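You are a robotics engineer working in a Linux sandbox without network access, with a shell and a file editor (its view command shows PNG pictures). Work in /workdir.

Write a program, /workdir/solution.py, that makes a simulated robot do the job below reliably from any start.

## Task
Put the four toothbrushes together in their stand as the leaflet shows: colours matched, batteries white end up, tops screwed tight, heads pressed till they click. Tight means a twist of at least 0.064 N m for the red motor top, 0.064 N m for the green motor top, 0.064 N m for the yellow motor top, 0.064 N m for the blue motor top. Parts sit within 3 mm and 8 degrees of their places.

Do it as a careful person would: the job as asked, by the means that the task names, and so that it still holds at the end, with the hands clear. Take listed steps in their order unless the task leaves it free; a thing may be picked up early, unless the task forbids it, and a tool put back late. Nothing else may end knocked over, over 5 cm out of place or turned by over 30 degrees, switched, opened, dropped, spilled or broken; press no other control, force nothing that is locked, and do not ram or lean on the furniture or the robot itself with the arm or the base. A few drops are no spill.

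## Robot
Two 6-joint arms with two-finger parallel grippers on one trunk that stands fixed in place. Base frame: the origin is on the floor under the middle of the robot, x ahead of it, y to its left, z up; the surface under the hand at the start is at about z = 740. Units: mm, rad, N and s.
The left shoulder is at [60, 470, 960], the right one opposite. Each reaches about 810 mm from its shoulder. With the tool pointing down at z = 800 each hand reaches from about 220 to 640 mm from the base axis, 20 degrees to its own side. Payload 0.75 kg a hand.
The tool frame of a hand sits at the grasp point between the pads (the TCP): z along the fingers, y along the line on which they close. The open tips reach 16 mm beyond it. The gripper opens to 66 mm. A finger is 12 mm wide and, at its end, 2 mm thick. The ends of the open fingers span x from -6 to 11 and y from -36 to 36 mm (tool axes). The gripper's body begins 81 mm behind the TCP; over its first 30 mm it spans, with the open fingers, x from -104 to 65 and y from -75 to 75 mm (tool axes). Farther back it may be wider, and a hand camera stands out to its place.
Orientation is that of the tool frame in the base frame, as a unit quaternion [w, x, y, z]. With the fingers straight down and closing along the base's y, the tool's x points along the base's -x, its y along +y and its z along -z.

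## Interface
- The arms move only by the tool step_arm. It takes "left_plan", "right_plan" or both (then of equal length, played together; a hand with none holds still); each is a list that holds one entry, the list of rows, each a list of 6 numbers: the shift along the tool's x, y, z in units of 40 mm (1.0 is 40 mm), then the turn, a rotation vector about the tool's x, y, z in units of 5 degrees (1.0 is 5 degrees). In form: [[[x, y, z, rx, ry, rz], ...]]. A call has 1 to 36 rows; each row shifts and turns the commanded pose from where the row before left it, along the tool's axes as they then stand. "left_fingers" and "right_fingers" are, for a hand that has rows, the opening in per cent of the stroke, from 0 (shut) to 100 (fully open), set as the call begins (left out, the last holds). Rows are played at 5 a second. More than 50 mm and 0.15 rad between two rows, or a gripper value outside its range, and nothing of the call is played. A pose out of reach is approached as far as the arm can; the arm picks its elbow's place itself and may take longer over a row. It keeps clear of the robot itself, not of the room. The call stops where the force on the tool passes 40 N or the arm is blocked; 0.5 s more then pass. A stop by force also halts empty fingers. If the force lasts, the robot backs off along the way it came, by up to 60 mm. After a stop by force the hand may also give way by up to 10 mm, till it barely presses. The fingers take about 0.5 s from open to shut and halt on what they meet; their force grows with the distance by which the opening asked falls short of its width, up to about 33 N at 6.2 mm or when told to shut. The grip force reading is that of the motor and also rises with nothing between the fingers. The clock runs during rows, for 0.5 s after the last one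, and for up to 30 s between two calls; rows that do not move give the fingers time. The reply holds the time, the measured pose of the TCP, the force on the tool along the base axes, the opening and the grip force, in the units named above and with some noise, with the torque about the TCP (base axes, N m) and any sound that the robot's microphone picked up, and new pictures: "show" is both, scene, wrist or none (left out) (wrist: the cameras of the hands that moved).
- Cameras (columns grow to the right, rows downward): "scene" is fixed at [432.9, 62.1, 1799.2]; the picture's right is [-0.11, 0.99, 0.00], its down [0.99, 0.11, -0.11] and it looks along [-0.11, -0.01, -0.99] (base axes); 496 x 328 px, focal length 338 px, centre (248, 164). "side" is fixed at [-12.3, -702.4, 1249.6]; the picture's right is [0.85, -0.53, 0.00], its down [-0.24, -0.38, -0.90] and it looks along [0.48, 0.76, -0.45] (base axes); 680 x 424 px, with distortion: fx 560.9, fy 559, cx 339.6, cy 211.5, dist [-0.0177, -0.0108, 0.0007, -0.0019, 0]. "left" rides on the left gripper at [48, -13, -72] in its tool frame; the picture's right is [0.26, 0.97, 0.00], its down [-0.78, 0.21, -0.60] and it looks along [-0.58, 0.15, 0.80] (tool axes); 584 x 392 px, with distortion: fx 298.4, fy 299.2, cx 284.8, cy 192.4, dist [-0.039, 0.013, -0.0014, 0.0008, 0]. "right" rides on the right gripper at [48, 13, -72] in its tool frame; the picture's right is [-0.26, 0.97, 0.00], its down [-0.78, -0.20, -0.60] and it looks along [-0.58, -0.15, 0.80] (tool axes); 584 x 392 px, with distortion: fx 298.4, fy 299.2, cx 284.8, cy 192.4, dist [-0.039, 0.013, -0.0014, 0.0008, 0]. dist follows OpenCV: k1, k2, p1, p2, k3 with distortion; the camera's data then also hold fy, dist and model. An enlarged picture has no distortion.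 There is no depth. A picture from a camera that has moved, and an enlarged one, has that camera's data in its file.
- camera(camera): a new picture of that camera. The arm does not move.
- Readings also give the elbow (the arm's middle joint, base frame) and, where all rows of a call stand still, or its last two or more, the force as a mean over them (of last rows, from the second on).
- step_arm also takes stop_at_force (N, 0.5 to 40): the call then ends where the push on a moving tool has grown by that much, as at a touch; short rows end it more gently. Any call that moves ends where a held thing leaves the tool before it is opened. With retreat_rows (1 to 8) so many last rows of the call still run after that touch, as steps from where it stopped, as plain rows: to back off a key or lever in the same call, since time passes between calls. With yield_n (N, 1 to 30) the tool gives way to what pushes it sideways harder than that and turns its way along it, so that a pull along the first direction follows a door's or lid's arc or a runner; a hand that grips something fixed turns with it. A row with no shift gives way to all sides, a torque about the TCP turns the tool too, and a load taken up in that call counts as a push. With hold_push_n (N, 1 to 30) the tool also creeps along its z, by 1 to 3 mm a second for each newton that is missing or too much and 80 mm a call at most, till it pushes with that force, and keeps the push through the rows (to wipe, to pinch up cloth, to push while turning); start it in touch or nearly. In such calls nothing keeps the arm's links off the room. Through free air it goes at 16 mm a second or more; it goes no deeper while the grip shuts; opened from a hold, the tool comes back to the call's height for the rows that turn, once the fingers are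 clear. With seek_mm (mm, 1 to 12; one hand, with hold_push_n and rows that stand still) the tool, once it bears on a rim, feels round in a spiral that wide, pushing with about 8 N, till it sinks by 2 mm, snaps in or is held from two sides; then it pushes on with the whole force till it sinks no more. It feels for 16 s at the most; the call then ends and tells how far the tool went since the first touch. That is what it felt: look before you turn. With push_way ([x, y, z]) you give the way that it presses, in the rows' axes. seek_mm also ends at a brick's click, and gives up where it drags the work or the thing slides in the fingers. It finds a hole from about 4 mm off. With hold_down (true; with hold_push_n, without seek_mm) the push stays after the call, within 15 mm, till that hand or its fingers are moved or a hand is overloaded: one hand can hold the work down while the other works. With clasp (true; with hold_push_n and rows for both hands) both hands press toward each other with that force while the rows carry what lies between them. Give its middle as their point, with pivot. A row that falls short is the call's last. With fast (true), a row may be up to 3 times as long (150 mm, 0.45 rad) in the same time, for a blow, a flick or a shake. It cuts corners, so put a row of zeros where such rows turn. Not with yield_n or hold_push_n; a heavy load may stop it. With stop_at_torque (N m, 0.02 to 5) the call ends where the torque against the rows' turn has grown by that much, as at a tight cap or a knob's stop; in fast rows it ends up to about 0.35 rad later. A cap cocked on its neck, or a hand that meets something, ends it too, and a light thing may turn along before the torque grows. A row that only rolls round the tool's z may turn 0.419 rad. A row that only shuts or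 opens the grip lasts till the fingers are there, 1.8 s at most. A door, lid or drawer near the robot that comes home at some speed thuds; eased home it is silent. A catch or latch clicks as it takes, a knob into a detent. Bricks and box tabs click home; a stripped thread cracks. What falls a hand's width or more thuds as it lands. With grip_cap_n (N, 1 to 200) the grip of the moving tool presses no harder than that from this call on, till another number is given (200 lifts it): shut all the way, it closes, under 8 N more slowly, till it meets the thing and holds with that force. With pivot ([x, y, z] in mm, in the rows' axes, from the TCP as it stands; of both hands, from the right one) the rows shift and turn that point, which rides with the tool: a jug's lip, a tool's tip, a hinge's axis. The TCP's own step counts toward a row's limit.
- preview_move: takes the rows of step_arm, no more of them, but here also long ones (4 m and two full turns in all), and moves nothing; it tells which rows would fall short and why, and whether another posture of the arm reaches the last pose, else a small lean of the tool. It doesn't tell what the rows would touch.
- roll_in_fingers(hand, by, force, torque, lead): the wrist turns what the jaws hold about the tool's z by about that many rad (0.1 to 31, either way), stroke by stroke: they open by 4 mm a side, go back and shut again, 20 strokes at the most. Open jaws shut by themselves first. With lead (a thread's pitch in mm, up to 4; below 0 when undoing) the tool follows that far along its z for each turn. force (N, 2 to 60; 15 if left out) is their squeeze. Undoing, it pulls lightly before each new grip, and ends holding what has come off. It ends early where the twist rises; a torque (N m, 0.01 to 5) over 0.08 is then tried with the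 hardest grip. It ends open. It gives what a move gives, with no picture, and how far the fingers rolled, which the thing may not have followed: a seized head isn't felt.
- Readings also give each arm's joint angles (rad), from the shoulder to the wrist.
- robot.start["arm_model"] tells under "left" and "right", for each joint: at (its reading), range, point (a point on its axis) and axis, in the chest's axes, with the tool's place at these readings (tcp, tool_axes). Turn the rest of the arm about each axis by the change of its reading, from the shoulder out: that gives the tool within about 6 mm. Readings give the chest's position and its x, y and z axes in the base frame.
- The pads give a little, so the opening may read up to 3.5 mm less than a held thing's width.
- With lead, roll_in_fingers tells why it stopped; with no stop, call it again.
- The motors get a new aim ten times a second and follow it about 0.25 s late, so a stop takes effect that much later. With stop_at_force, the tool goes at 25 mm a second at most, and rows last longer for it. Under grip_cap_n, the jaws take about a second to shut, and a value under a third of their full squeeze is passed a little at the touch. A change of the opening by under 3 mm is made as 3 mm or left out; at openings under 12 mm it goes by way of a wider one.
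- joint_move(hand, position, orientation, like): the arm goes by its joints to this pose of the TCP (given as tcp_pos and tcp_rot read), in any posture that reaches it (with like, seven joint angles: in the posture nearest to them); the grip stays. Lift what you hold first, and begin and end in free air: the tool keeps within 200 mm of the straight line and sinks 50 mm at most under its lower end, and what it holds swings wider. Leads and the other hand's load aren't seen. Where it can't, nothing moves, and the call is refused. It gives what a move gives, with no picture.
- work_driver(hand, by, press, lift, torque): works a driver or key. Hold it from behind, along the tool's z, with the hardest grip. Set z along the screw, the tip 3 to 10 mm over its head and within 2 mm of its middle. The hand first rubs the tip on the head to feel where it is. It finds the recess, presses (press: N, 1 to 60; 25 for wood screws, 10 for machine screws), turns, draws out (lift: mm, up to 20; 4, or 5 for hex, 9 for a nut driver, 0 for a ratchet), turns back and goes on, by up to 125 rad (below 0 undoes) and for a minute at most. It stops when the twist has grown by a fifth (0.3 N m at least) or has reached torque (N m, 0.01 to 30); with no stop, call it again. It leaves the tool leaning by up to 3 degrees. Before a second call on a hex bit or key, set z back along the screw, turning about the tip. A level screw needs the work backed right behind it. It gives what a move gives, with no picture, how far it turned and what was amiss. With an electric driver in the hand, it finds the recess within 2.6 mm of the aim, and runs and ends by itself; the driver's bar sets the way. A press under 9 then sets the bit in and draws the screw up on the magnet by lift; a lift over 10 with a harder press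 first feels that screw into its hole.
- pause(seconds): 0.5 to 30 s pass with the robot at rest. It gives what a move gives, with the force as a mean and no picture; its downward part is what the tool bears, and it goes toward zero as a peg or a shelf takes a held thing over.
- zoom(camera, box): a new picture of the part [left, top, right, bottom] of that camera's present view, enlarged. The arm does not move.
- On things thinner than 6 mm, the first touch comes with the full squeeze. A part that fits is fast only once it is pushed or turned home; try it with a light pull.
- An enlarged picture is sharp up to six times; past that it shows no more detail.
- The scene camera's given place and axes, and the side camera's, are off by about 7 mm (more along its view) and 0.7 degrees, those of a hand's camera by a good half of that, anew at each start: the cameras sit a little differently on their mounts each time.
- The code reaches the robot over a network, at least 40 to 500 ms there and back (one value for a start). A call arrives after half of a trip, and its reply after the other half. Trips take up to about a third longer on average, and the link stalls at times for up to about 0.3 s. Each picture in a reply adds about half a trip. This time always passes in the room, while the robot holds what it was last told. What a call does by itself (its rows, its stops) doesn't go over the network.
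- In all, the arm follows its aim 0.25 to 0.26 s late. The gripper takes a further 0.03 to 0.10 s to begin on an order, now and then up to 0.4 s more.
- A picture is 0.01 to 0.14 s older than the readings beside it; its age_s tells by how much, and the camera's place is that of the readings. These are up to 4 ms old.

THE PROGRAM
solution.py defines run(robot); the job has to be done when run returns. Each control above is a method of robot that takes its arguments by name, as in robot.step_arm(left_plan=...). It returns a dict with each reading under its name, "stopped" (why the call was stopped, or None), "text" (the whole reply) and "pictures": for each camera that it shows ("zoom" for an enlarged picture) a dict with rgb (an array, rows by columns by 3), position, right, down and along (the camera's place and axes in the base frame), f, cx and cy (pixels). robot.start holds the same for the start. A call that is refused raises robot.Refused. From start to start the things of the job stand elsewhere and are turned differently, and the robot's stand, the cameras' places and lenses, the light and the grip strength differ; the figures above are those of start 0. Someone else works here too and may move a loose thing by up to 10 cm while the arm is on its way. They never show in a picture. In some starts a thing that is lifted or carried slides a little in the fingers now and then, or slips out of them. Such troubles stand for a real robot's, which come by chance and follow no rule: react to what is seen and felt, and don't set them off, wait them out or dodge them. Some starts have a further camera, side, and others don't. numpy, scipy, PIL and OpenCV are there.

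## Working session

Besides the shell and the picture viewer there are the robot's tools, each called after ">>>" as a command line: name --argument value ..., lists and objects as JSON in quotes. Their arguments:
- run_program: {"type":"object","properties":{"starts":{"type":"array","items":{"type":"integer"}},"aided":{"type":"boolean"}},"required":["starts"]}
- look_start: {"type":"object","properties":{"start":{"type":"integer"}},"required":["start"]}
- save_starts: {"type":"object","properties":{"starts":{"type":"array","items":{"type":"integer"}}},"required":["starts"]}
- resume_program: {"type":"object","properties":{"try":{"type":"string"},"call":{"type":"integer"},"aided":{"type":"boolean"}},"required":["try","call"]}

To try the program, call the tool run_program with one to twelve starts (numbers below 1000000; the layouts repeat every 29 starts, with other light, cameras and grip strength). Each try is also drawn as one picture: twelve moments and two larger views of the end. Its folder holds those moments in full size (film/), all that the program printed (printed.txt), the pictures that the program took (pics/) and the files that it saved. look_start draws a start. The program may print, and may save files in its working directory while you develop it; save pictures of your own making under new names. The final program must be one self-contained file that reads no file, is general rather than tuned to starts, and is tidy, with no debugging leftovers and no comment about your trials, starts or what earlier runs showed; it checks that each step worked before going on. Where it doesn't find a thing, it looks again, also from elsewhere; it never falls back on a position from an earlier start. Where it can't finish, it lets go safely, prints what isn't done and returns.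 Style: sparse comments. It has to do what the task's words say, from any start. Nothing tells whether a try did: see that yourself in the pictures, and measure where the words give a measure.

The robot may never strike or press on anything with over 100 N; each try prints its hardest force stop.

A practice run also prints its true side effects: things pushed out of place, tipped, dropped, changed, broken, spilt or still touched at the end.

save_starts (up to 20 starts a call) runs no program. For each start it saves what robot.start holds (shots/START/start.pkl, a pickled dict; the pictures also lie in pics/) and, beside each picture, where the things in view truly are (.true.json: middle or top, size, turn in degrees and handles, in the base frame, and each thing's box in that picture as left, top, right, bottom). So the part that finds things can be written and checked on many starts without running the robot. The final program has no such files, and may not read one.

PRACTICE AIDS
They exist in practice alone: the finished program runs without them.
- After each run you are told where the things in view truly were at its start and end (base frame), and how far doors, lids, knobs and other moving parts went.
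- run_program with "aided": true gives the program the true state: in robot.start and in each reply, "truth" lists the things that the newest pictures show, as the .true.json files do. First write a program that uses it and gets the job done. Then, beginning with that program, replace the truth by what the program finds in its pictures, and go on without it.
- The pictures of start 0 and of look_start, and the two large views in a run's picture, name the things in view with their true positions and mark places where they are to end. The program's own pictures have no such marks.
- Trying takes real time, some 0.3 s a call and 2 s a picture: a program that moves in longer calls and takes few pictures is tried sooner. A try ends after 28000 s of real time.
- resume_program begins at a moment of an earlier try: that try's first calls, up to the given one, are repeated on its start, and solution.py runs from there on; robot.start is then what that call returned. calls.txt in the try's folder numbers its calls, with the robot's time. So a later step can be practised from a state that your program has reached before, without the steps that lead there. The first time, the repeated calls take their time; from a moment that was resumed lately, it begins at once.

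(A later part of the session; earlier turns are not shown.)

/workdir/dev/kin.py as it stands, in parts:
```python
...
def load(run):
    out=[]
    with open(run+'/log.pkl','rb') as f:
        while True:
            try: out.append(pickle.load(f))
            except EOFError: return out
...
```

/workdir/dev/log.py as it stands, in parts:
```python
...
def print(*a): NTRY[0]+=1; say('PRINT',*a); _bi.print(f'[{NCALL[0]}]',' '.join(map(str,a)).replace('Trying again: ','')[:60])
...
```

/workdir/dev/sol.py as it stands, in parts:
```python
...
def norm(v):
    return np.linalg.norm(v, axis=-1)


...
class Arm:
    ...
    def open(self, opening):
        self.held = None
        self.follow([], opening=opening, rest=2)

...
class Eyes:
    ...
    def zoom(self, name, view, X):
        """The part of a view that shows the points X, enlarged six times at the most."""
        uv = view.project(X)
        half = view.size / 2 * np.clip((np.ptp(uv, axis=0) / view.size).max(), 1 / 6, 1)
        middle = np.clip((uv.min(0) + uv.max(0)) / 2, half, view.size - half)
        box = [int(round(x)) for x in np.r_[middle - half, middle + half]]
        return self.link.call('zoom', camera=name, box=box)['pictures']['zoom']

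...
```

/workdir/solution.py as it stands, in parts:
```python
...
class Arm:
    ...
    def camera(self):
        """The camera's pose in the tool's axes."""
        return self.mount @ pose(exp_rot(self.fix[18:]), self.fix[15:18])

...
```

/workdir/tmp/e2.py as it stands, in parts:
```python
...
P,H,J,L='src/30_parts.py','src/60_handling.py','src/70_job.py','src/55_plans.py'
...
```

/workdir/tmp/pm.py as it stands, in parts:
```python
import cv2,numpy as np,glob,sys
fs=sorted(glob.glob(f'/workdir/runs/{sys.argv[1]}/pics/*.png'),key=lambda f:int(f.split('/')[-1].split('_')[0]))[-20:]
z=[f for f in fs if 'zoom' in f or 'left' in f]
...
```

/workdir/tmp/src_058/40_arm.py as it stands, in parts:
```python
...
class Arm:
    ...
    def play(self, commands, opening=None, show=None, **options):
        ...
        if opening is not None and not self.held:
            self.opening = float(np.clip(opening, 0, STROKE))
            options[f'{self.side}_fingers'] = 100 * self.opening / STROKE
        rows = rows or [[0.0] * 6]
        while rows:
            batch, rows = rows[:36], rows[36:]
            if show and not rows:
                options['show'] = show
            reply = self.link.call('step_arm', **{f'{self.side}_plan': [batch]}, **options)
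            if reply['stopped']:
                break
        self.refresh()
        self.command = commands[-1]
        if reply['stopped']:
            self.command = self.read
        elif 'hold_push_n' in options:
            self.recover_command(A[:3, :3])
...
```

View /workdir/runs/058_start206/film.png

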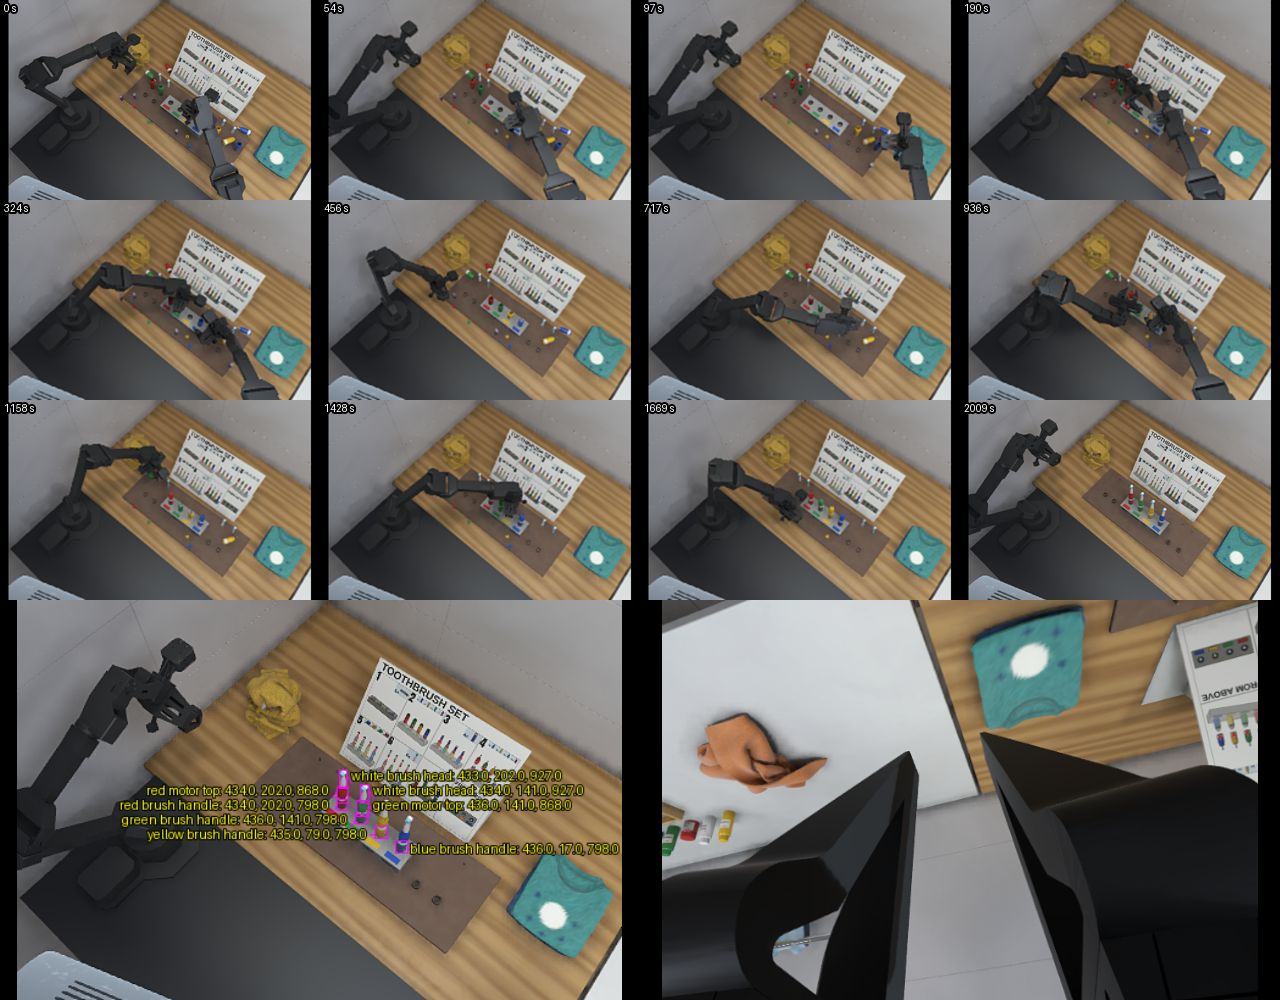

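```bash
cd /workdir && python3 - <<'E'
import cv2,numpy as np,glob
ims=[]
for d in sorted(glob.glob('/workdir/runs/058_start*')):
    a=cv2.imread(sorted(glob.glob(d+'/film/*.png'))[-1])[60:330,220:560]
    a=cv2.resize(a,None,fx=1.5,fy=1.5,interpolation=cv2.INTER_CUBIC); cv2.putText(a,d[-3:],(5,20),0,.7,(255,255,255),2); ims.append(a)
cv2.imwrite('/workdir/tmp/m.png',np.vstack([np.hstack(ims[k:k+4]) for k in (0,4,8)]))
E
sed -n '/def bear_down/,$p' src/40_arm.py; ls runs/058_start206/pics | sort -n | tail -70 | tr '\n' ' '; tail -75 runs/058_start206/calls.txt | tr '\n' ';' | sed 's/step_arm/S/g'
```

```text
    def bear_down(self, force, path=(), rest=0, **options):
        """Keep pushing straight down, through a path or at rest. The shoulder's play is taken up first."""
        self.sense = np.where(np.arange(6) == 1, 1, self.sense)
        play = (self.read - self.lag(self.q, self.sense) - self.command) * (np.arange(6) == 1)
        if play[1] > 0.008:
            self.play([self.command, self.command + play])
        return self.follow(path, rest=rest, free=False, hold_push_n=force,
                           push_way=(-self.T[2, :3]).tolist(), **options)

    def draw(self, poses, rest):
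        """Go through some poses while bearing down lightly, and go on bearing down."""
        path, start = [], self.T
        for T in poses:
            T = shifted(T, (self.foot(self.T) - self.foot(T))[2] * UP)
            leg, start = self.straight(T, 1.6, start), T
            if leg is None:
                raise Trouble('the straight way is out of reach')
            path += leg
        path = np.array(path)
        path[:, 1] = np.maximum.accumulate(np.maximum(path[:, 1], self.q[1]))
        self.bear_down(2.5, [self.q] * 2 + list(path), rest)

    def press(self, forces, depth):
        """Press straight down with one force after the other, till it clicks or has sunk by a depth; then ease off."""
        start, trim = self.T, np.zeros(6)
        J = self.jacobian(self.q, start[:3, 3])
        self.sense = np.where(J[2] < 0, 1, -1)
        lag = self.lag(self.q, self.sense)
        for force in forces:
            if self.link.clicked or start[2, 3] - self.T[2, 3] > depth:
                break
            T = shifted(start, (self.T[2, 3] - start[2, 3]) * UP)
            q = self.solve_all(T)[0]
            try:
                self.play([self.command] + [q - self.error(q) - lag - force * SOFTNESS * J[2] + trim] * 3)
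            except Trouble:
                break
            trim += 0.7 * np.linalg.solve(J, twist(self.T, T, T[:3, 3]) * [1, 1, 0, 1, 1, 1])
        self.play([self.command] + [self.read - lag] * 2)
787_zoom.json 787_zoom.png 788_zoom.json 788_zoom.png 798_zoom.json 798_zoom.png 801_right.json 801_right.png 802_zoom.json 802_zoom.png 812_left.json 812_left.png 813_right.json 813_right.png 815_zoom.json 815_zoom.png 816_zoom.json 816_zoom.png 829_zoom.json 829_zoom.png 831_left.json 831_left.png 832_zoom.json 832_zoom.png 840_right.json 840_right.png 841_left.json 841_left.png 843_zoom.json 843_zoom.png 844_zoom.json 844_zoom.png 851_zoom.json 851_zoom.png 852_zoom.json 852_zoom.png 869_zoom.json 869_zoom.png 871_left.json 871_left.png 872_zoom.json 872_zoom.png 873_left.json 873_left.png 874_zoom.json 874_zoom.png 882_right.json 882_right.png 883_left.json 883_left.png 885_zoom.json 885_zoom.png 886_zoom.json 886_zoom.png 899_zoom.json 899_zoom.png 901_right.json 901_right.png 903_zoom.json 903_zoom.png 913_left.json 913_left.png 914_right.json 914_right.png 916_zoom.json 916_zoom.png 917_zoom.json 917_zoom.png 930_zoom.json 930_zoom.png 797 1859.8 s S;798 1861.1 s S;799 1863.3 s S;800 1864.5 s S;801 1865.7 s S;802 1866.8 s S;803 1868.0 s S;804 1869.2 s S;805 1870.4 s S;806 1872.5 s S;807 1874.2 s S;808 1875.5 s S;809 1875.6 s zoom;810 1885.5 s S;811 1890.6 s S;812 1891.3 s zoom;813 1899.8 s S;814 1900.7 s zoom;815 1903.8 s S;816 1906.0 s S;817 1907.0 s S;818 1908.2 s S;819 1909.6 s S;820 1911.1 s S;821 1915.0 s S;822 1920.2 s S;823 1920.4 s camera;824 1923.9 s S;825 1924.0 s zoom;826 1924.1 s zoom;827 1925.8 s S;828 1926.9 s S;829 1928.1 s S;830 1930.3 s S;831 1931.5 s S;832 1932.7 s S;833 1933.8 s S;834 1935.0 s S;835 1936.0 s S;836 1938.5 s S;837 1940.2 s S;838 1941.5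 s S;839 1941.6 s zoom;840 1949.1 s S;841 1955.2 s S;842 1956.3 s zoom;843 1959.8 s S;844 1960.8 s S;845 1962.8 s S;846 1963.8 s S;847 1965.0 s S;848 1966.0 s S;849 1967.4 s S;850 1968.9 s S;851 1972.7 s S;852 1978.2 s S;853 1978.4 s camera;854 1980.8 s S;855 1980.9 s zoom;856 1981.1 s zoom;857 1983.0 s S;858 1984.2 s S;859 1986.4 s S;860 1987.6 s S;861 1988.8 s S;862 1990.0 s S;863 1991.2 s S;864 1992.4 s S;865 1993.4 s S;866 1994.4 s S;867 1996.3 s S;868 1997.7 s S;869 1997.8 s zoom;870 2002.8 s S;871 2008.6 s S;
```

View /workdir/tmp/m.png

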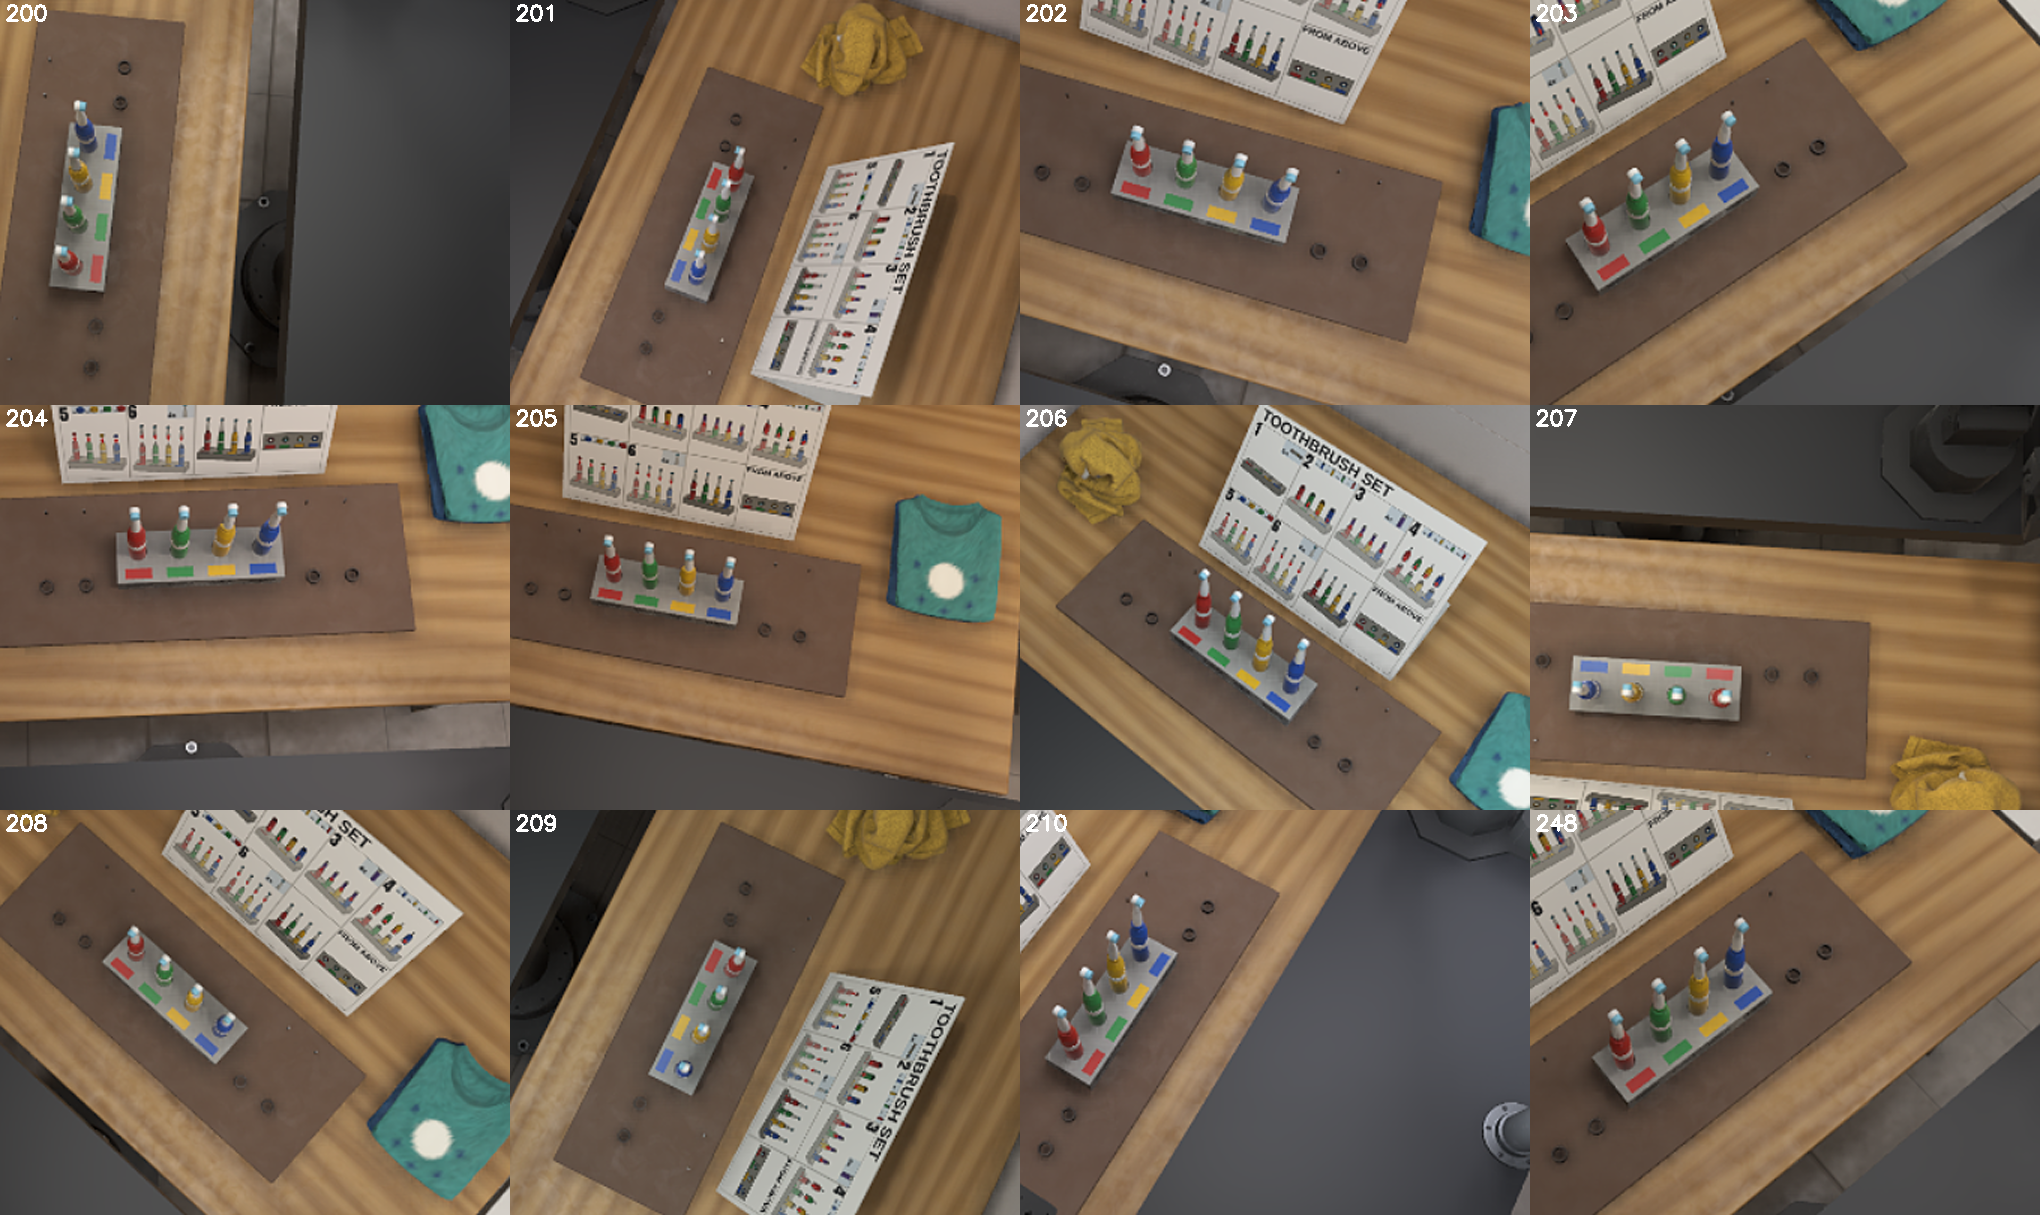

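```bash
cd /workdir && cat runs/058_start206/pics/930_zoom.json | head -c 600; echo; cat > tmp/endpics.py <<'E'
import cv2,numpy as np,glob,json,sys
rows=[]
for d in sorted(glob.glob(f'/workdir/runs/{sys.argv[1]}_start*')):
    fs=sorted(glob.glob(d+'/pics/*.png'),key=lambda f:int(f.split('/')[-1].split('_')[0])); n=[int(f.split('/')[-1].split('_')[0]) for f in fs]
    g=[fs[k] for k in range(2,len(fs)) if 'zoom' in fs[k] and 'zoom' in fs[k-1] and 'zoom' in fs[k-2] and n[k]-n[k-1]>=7][-4:]
    ims=[]
    for f in g:
        a=cv2.imread(f); h,w=a.shape[:2]; a=a[:,max(w//2-h//4,0):w//2+h//4]; ims.append(cv2.resize(a,(160,320),interpolation=cv2.INTER_AREA))
    a=np.hstack(ims); cv2.putText(a,d[-3:],(5,20),0,.7,(0,255,255),2); rows.append(a)
cv2.imwrite('/workdir/tmp/m.png',np.vstack([np.hstack(rows[k:k+3]) for k in range(0,12,3)]))
E
python3 tmp/endpics.py 058
```

```text
{"position": [330.7, 293.0, 1006.5], "right": [0.8508, 0.4971, -0.1702], "down": [0.2352, -0.0706, 0.9694], "along": [0.4699, -0.8647, -0.177], "f": 928.6, "cx": 320.1, "cy": 383.1, "age_s": 0.043}
```

View /workdir/tmp/m.png

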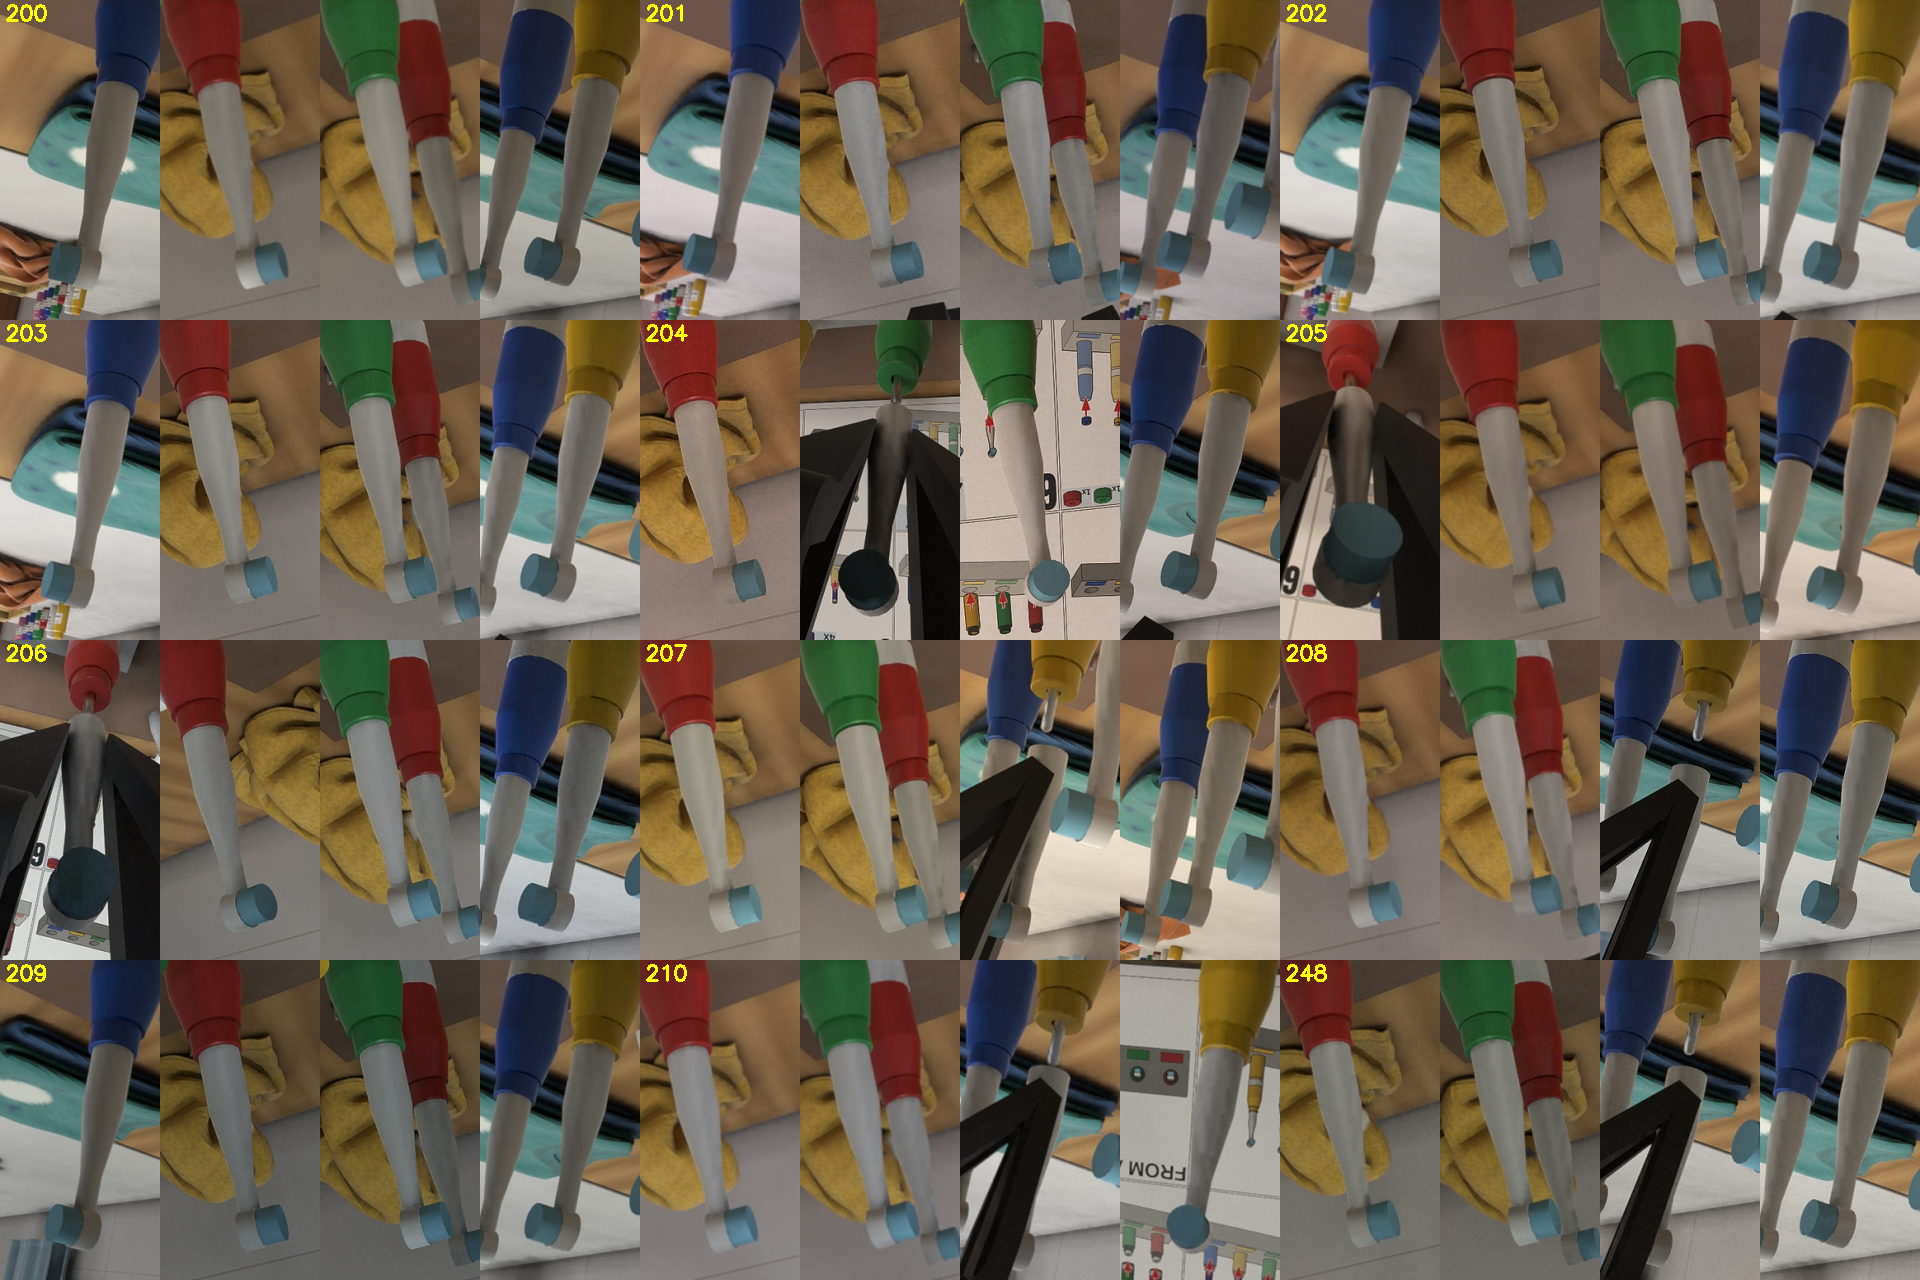

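```bash
cd /workdir && cat > tmp/seampics.py <<'E'
import cv2,numpy as np,glob,json,sys
rows=[]
for d in sorted(glob.glob(f'/workdir/runs/{sys.argv[1]}_start*')):
    fs=sorted(glob.glob(d+'/pics/*zoom.png'),key=lambda f:int(f.split('/')[-1].split('_')[0])); n=[int(f.split('/')[-1].split('_')[0]) for f in fs]
    J=[json.load(open(f[:-3]+'json')) for f in fs]; P=np.array([j['position'] for j in J])
    same=[k>0 and np.linalg.norm(P[k]-P[k-1])<6 and n[k]-n[k-1]>=4 and P[k,2]<915 for k in range(len(fs))]+[False]
    g=[k for k in range(len(fs)) if same[k] and not same[k+1]]
    print(d[-3:],[(n[k],int(P[k,2])) for k in g])
    ims=[cv2.resize(np.uint8(255*(cv2.imread(fs[k])/255)**.8),(240,170),interpolation=cv2.INTER_AREA) for k in g[-4:]]
    ims+=[ims[0]*0]*(4-len(ims))
    a=np.hstack(ims); cv2.putText(a,d[-3:],(5,20),0,.7,(0,255,255),2); rows.append(a)
cv2.imwrite('/workdir/tmp/m.png',np.vstack([np.hstack(rows[k:k+2]) for k in range(0,12,2)]))
E
python3 tmp/seampics.py 058
python3 - <<'E'
import glob,json
d='/workdir/runs/058_start206'
fs=sorted(glob.glob(d+'/pics/*.png'),key=lambda f:int(f.split('/')[-1].split('_')[0]))
print(' '.join(f.split('/')[-1].split('_')[0]+f.split('_')[-1][0] for f in fs))
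E
```

```text
200 [(128, 856), (155, 876), (232, 913), (373, 784), (466, 797), (612, 780), (779, 791)]
201 [(114, 876), (141, 890), (246, 912), (377, 818), (477, 805), (563, 791), (684, 780)]
202 [(113, 880), (139, 894), (353, 800), (452, 774), (591, 766), (731, 778)]
203 [(114, 855), (141, 887), (363, 798), (453, 801), (555, 800), (675, 796)]
204 [(133, 867), (158, 881), (423, 784), (646, 785), (762, 786), (855, 790)]
205 [(118, 873), (145, 891), (246, 913), (370, 797), (486, 813), (595, 796), (688, 784)]
206 [(118, 870), (145, 887), (387, 793), (485, 813), (528, 812), (614, 794), (702, 793)]
207 [(124, 875), (148, 887), (369, 797), (475, 812), (563, 797), (662, 797)]
208 [(111, 868), (138, 886), (366, 813), (461, 812), (544, 799), (638, 787)]
209 [(114, 862), (141, 880), (358, 793), (457, 793), (597, 772), (776, 789)]
210 [(121, 874), (148, 893), (367, 809), (450, 810), (536, 813), (623, 813)]
248 [(116, 876), (141, 850), (226, 913), (390, 800), (508, 798), (646, 791), (830, 784)]
000s 000l 000r 000s 004s 005z 006z 007z 008z 009z 010z 011l 013l 014l 016l 017l 019l 022r 024r 025r 027r 028r 030r 031r 033r 034r 036r 038r 039r 041r 042r 044r 047l 048l 050l 051l 053l 054l 057s 058z 059z 060z 061z 062z 063z 064r 066z 074l 076r 079z 080z 093z 096l 097z 106r 107l 111z 112z 118z 121l 122z 130r 131l 134z 135z 145z 147r 148z 158l 159r 163z 164z 171z 174r 175z 184l 185r 188z 189z 198z 200l 201z 210r 211l 214z 215z 226z 228l 229z 237r 238l 241z 242z 248z 251l 252z 258r 259l 262z 263z 271z 273r 274z 288l 289r 292z 293z 301z 302z 307z 309l 360r 368z 369l 387z 394l 395z 405r 406l 409z 410z 416z 417z 421z 424l 449l 453z 454r 485z 491l 497z 498r 528z 533l 535z 543r 544l 547z 548z 554z 555z 558z 560l 589r 597z 598l 614z 619r 620z 628l 629r 632z 633z 640z 641z 644z 647l 677r 684z 685l 702z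 708l 709z 716r 717l 720z 721z 728z 730l 731z 739r 740l 742z 743z 750z 752l 753z 761r 762l 764z 765z 771z 773l 774z 784r 785l 787z 788z 798z 801r 802z 812l 813r 815z 816z 829z 831l 832z 840r 841l 843z 844z 851z 852z 869z 871l 872z 873l 874z 882r 883l 885z 886z 899z 901r 903z 913l 914r 916z 917z 930z
```

View /workdir/tmp/m.png

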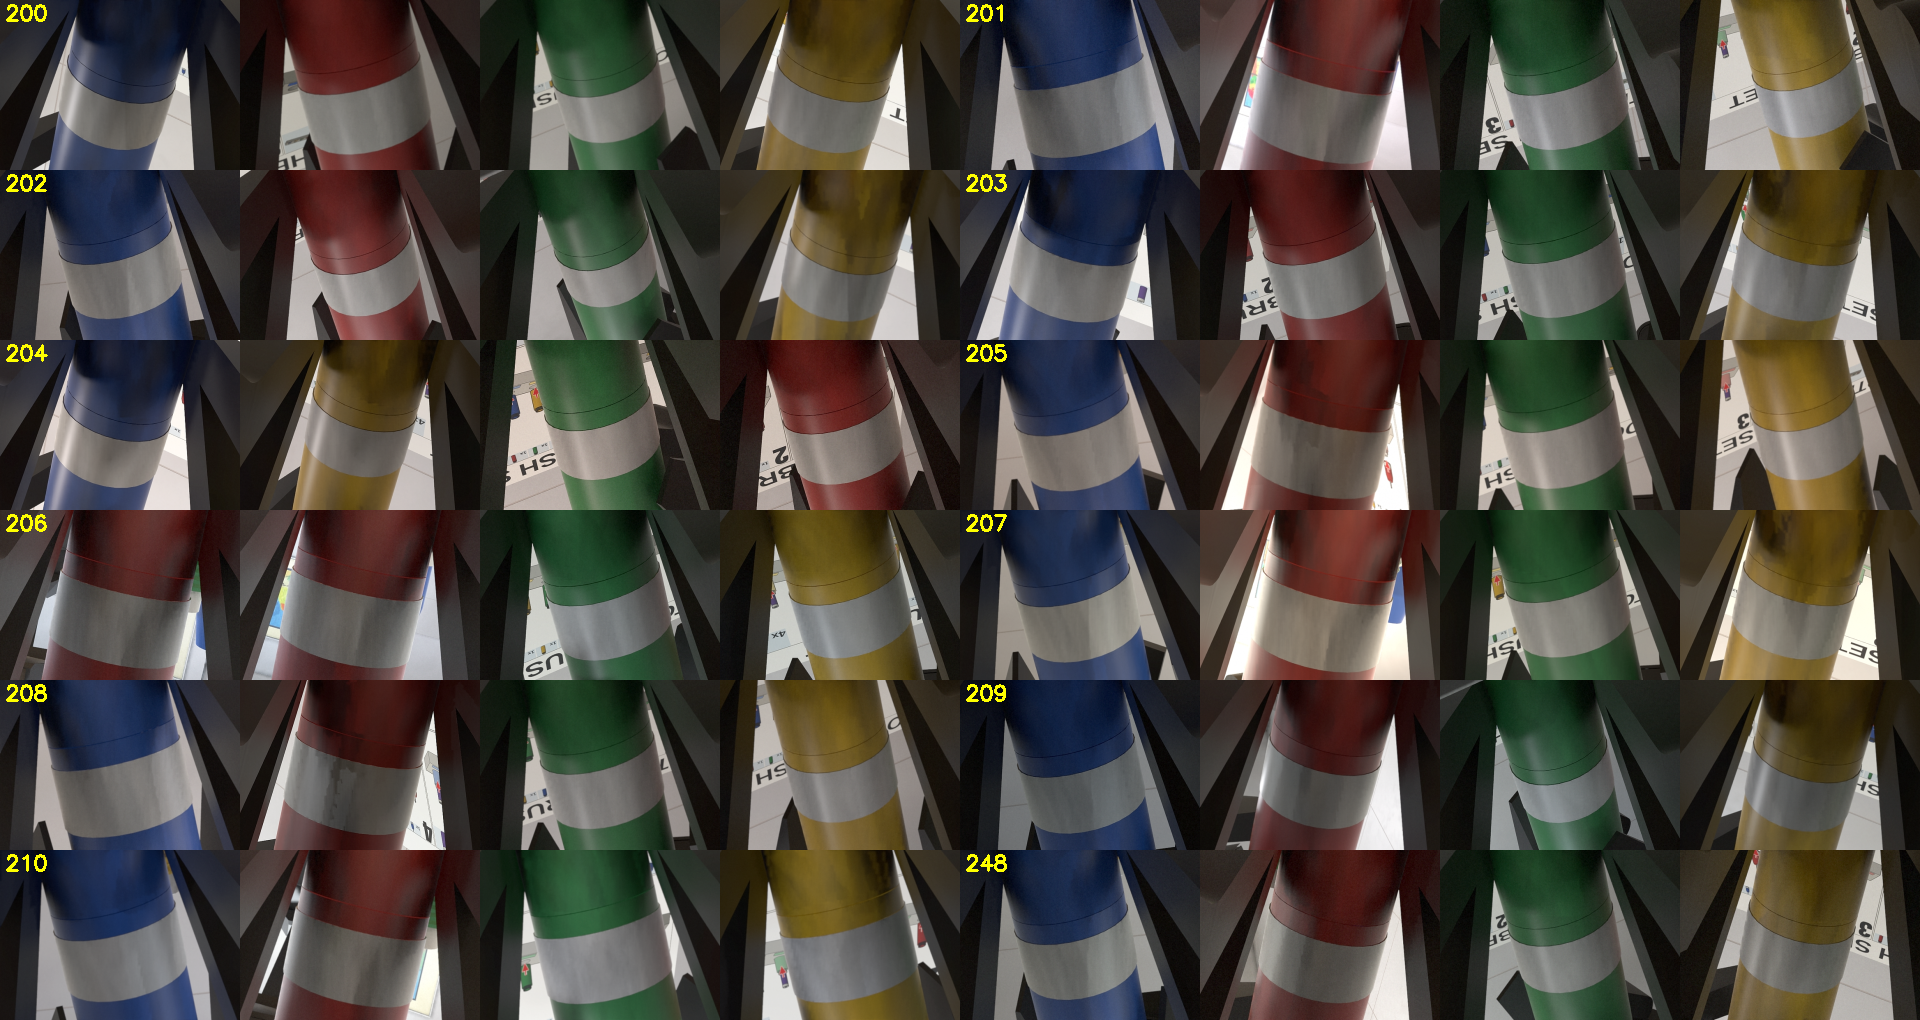

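```bash
cd /workdir && grep -n "zoom\|camera" runs/058_start206/calls.txt | awk -F'[: ]' '$2>350 && $2<520 {printf "%s(%s,%s) ",$2,$3,$5}'; echo; sed -n 415,470p runs/058_start206/calls.txt | sed 's/ s step_arm//' | tr '\n' ';'; echo; sed -n '/^def plan_stroke/,$p' src/55_plans.py; for k in 449_left 453_zoom 454_right 485_zoom 491_left 497_zoom 498_right 528_zoom; do echo $k $(cut -c1-150 runs/058_start206/pics/$k.json); done
```

```text
360(918.4,camera) 363(921.7,zoom) 364(921.8,zoom) 370(931.9,zoom) 371(932.1,zoom) 374(936.2,zoom) 405(1013.3,zoom) 436(1064.5,zoom) 448(1087.8,zoom) 478(1136.9,zoom) 484(1158.6,zoom) 493(1183.2,camera) 496(1186.3,zoom) 497(1186.5,zoom) 503(1196.8,zoom) 504(1197.0,zoom) 507(1201.5,zoom) 
415 1033.0;416 1034.8;417 1037.0;418 1038.2;419 1040.3;420 1041.5;421 1042.7;422 1044.5;423 1046.7;424 1047.9;425 1049.9;426 1051.1;427 1052.3;428 1054.0;429 1055.8;430 1057.0;431 1058.8;432 1059.8;433 1061.6;434 1063.4;435 1064.4;436 1064.5 s zoom;437 1066.3;438 1068.0;439 1069.1;440 1070.6;441 1079.0;442 1081.0;443 1082.9;444 1083.9;445 1084.9;446 1086.4;447 1087.8;448 1087.8 s zoom;449 1094.2;450 1096.0;451 1097.2;452 1098.9;453 1100.7;454 1102.5;455 1103.7;456 1105.5;457 1106.6;458 1107.9;459 1109.7;460 1112.0;461 1113.0;462 1114.6;463 1115.6;464 1117.4;465 1119.2;466 1120.4;467 1122.2;468 1123.2;469 1125.0;470 1126.8;
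def plan_stroke(world, arm, brush, other=None):
    """The best turn that an arm can give the top of a brush: long if it works alone, else short."""
    grips = [(33, 9, tilt, 0) for tilt in range(-30, 91, 6)] + [(37, 4, tilt, 0.5) for tilt in range(48, 67, 2)]
    height, depth, tilt, own = np.array(grips).T[..., None]
    G = grasp(SEAT['top'] + height, depth, np.arange(0, -360, -5) * DEG, tilt * DEG)
    T = pose(p=brush.foot) @ G
    costs = own + world.cost(arm, T, WIDTH['top'] + 10, [(0, 0), (25, 0), (60, 0)], [brush], other)
    best = Stroke(np.inf, arm, None, 0)
    for poses, cost, q in zip(G, costs, arm.solve_all(T)[0]):
        cost = np.where(np.abs(q - np.roll(q, 1, 0)).max(1) < 0.45, cost, np.inf)
        for count in (4, 6, 10, 13, 19, 25, 31, 37, 46, 56, 61)[:None if other is None else 3]:
            spans = (np.arange(len(cost))[:, None] + np.arange(count)) % len(cost)
            total = cost[spans].max(1) + (140 if other is None else 25) / (count - 1)
            if total.min() < best.cost:
                best = Stroke(total.min(), arm, poses[spans[total.argmin()]], (count - 1) * 5 * DEG)
    return best


def plan_hold(world, arms, brush):
    """The arm and the grasp with which to hold a handle, and the stroke of the other arm."""
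    headings, tilts = np.arange(0, 360, 5) * DEG, np.arange(60, 91, 5) * DEG
    G = grasp(np.array([46, 52, 58])[:, None, None], 6, headings, tilts[:, None]).reshape(-1, 4, 4)
    T, best = pose(p=brush.foot) @ G, (np.inf,)
    for holder, turner in (arms, arms[::-1]):
        costs = world.cost(holder, T, WIDTH['handle'] + 8, [(0, 0), (25, 0), (55, 0)], [brush])
        for _ in range(8):
            k = costs.argmin()
            if costs[k] + 2 < best[0]:
                stroke = plan_stroke(world, turner, brush, placed(T[k], hand_balls(WIDTH['handle'], holder.sign)))
                if costs[k] + stroke.cost < best[0]:
                    best = (costs[k] + stroke.cost, holder, G[k], stroke)
            costs[norm(G[:, :3, 2] - G[k, :3, 2]) < 0.15] += 3
    if len(best) == 1:
        raise Trouble(f'the two hands do not fit round the {brush}')
    return best[1:]
449_left {"position": [480.2, 335.7, 838.1], "right": [0.9262, -0.3021, -0.2252], "down": [0.2416, 0.0171, 0.9703], "along": [-0.2893, -0.9531, 0.0888], "f": 2
453_zoom {"position": [462.8, 292.4, 813.8], "right": [0.9293, -0.3022, -0.2123], "down": [0.2291, 0.0206, 0.9732], "along": [-0.2897, -0.953, 0.0884], "f": 11
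454_right {"position": [378.8, 62.3, 893.4], "right": [-0.8677, 0.4299, 0.2496], "down": [0.2108, -0.1367, 0.968], "along": [0.4502, 0.8924, 0.0281], "f": 298.4
485_zoom {"position": [462.5, 292.5, 813.5], "right": [0.931, -0.2996, -0.2088], "down": [0.2268, 0.026, 0.9736], "along": [-0.2862, -0.9537, 0.0922], "f": 118
491_left {"position": [460.2, 343.2, 843.7], "right": [0.9687, -0.1306, -0.2114], "down": [0.2205, 0.0596, 0.9736], "along": [-0.1145, -0.9896, 0.0866], "f": 2
497_zoom {"position": [444.6, 296.2, 812.5], "right": [0.9667, -0.1365, -0.2166], "down": [0.2267, 0.0635, 0.9719], "along": [-0.119, -0.9886, 0.0924], "f": 12
498_right {"position": [379.5, 59.9, 895.9], "right": [-0.8656, 0.4334, 0.251], "down": [0.2102, -0.1405, 0.9675], "along": [0.4546, 0.8902, 0.0305], "f": 298.4
528_zoom {"position": [444.6, 296.0, 812.3], "right": [0.967, -0.1355, -0.2157], "down": [0.2258, 0.0643, 0.9721], "along": [-0.1179, -0.9887, 0.0928], "f": 12
```

```bash
cd /workdir && cat > tmp/probe3.py <<'E'
import numpy as np
def run(robot):
    def show(r):
        print([round(x) for x in r['right_tcp_pos']],[round(x) for x in r['right_wrist_force']],np.round(r['right_joint angles'],2)[[1,3,4,5]].tolist(),str(r.get('stopped'))[:20])
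    def shots(s):
        cam='side' if 'side' in CAMS else 'scene'
        for c in {cam,'scene'}:
            p=robot.camera(camera=c)['pictures'][c]
            d=np.array([420,110,900])-p['position']; z=d@p['along']
            u,v,h=p['cx']+p['f']*(d@p['right'])/z,p['cy']+p['f']*(d@p['down'])/z,p['f']*170/z
            robot.zoom(camera=c,box=[int(u-h),int(v-h),int(u+h),int(v+h)])
    try:
        robot.camera(camera='side'); CAMS=['side']
    except robot.Refused: CAMS=[]
    r=robot.start; show(r); shots(r)
    r=robot.step_arm(right_plan=[[[0,0,-11/40,0,0,0]]*5]); show(r); shots(r)
    r=robot.pause(seconds=1); show(r)
    for d in (5,5,-5,-5):
        r=robot.step_arm(right_plan=[[[0,0,d/40,0,0,0]]*2]); show(r)
E
cp tmp/probe3.py solution.py
```

```text
(no output)
```

>>> resume_program --try "058_start206" --call 436

```text
start 206: the program ran to its end; ended at 1073 s after 15 calls; force stops 0; side effects: tb handle red is still touched; picture: runs/059_start206/film.png
truly, at the start (base frame, mm): red brush handle middle [455.0, 343.0, 790.0], turned -90.0 degrees; purple battery middle [346.0, 374.0, 775.0], turned 90.0 degrees; red name ring middle [306.0, 343.0, 754.0], turned -113.0 degrees; green brush handle middle [454.0, 285.0, 790.0], turned 59.0 degrees; purple battery middle [296.0, 426.0, 765.0], turned -155.0 degrees; green name ring middle [291.0, 230.0, 744.0], turned 134.0 degrees; yellow brush handle middle [457.0, -69.0, 790.0], turned 52.0 degrees; purple battery middle [331.0, 81.0, 775.0], turned -116.0 degrees; yellow name ring middle [352.0, 29.0, 754.0], turned 133.0 degrees; blue brush handle middle [455.0, -187.0, 790.0], turned -90.0 degrees; purple battery middle [365.0, -214.0, 775.0], turned 41.0 degrees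; blue name ring middle [323.0, -10.0, 754.0], turned 140.0 degrees; red motor top middle [610.0, 367.0, 753.0], turned 62.0 degrees; white brush head middle [513.0, 283.0, 784.0], turned -90.0 degrees; green motor top middle [497.0, 391.0, 763.0], turned -100.0 degrees; white brush head middle [513.0, 343.0, 784.0], turned -90.0 degrees
truly, at the end (base frame, mm): red brush handle middle [434.0, 201.0, 798.0], turned 152.0 degrees; purple battery middle [434.0, 139.0, 821.0], turned 71.0 degrees; red name ring middle [306.0, 343.0, 754.0], turned -113.0 degrees; green brush handle middle [434.0, 139.0, 798.0], turned 16.0 degrees; purple battery middle [435.0, 202.0, 821.0], turned 53.0 degrees; green name ring middle [291.0, 230.0, 744.0], turned 134.0 degrees; yellow brush handle middle [435.0, 76.0, 798.0], turned 38.0 degrees; purple battery middle [435.0, 76.0, 821.0], turned -108.0 degrees; yellow name ring middle [352.0, 29.0, 754.0], turned 133.0 degrees; blue brush handle middle [436.0, 16.0, 798.0], turned 93.0 degrees; blue name ring middle [323.0, -10.0, 754.0], turned 140.0 degrees; red motor top middle [435.0, 202.0, 868.0], turned 75.0 degrees; white brush head middle [514.0, 283.0, 784.0], turned -90.0 degrees; green motor top middle [500.0, 391.0, 763.0], turned -14.0 degrees; white brush head middle [514.0, 343.0, 784.0], turned -90.0 degrees; yellow motor top middle [475.0, -143.0, 763.0], turned 56.0 degrees
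[423, 196, 874] [-5, -16, 2] [1.15, 0.58, -0.44, 0.46] None
[395, 159, 874] [5, 13, -5] [0.91, 1.03, -0.71, 0.33] None
[394, 159, 874] [5, 12, -4] [0.91, 1.04, -0.71, 0.33] None
[397, 167, 892] [-3, -11, 2] [0.91, 1.0, -0.68, 0.33] None
[402, 174, 892] [-4, -13, 2] [0.95, 0.92, -0.62, 0.35] None
[400, 167, 874] [4, 12, -4] [0.95, 0.96, -0.65, 0.35] None
[396, 159, 874] [6, 14, -4] [0.91, 1.02, -0.69, 0.33] None
```

```bash
cd /workdir && cp tmp/final_058.py solution.py; cat runs/059_start206/printed.txt; python3 - <<'E'
import cv2,numpy as np,glob
fs=sorted(glob.glob('/workdir/runs/059_start206/pics/*zoom.png'),key=lambda f:int(f.split('/')[-1].split('_')[0]))[-4:]
print(fs)
cv2.imwrite('/workdir/tmp/m.png',np.hstack([cv2.resize(np.uint8(255*(cv2.imread(f)/255)**.7),(500,500)) for f in fs]))
E
```

```text
[423, 196, 874] [-5, -16, 2] [1.15, 0.58, -0.44, 0.46] None
[395, 159, 874] [5, 13, -5] [0.91, 1.03, -0.71, 0.33] None
[394, 159, 874] [5, 12, -4] [0.91, 1.04, -0.71, 0.33] None
[397, 167, 892] [-3, -11, 2] [0.91, 1.0, -0.68, 0.33] None
[402, 174, 892] [-4, -13, 2] [0.95, 0.92, -0.62, 0.35] None
[400, 167, 874] [4, 12, -4] [0.95, 0.96, -0.65, 0.35] None
[396, 159, 874] [6, 14, -4] [0.91, 1.02, -0.69, 0.33] None
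['/workdir/runs/059_start206/pics/490_zoom.png', '/workdir/runs/059_start206/pics/492_zoom.png', '/workdir/runs/059_start206/pics/495_zoom.png', '/workdir/runs/059_start206/pics/497_zoom.png']
```

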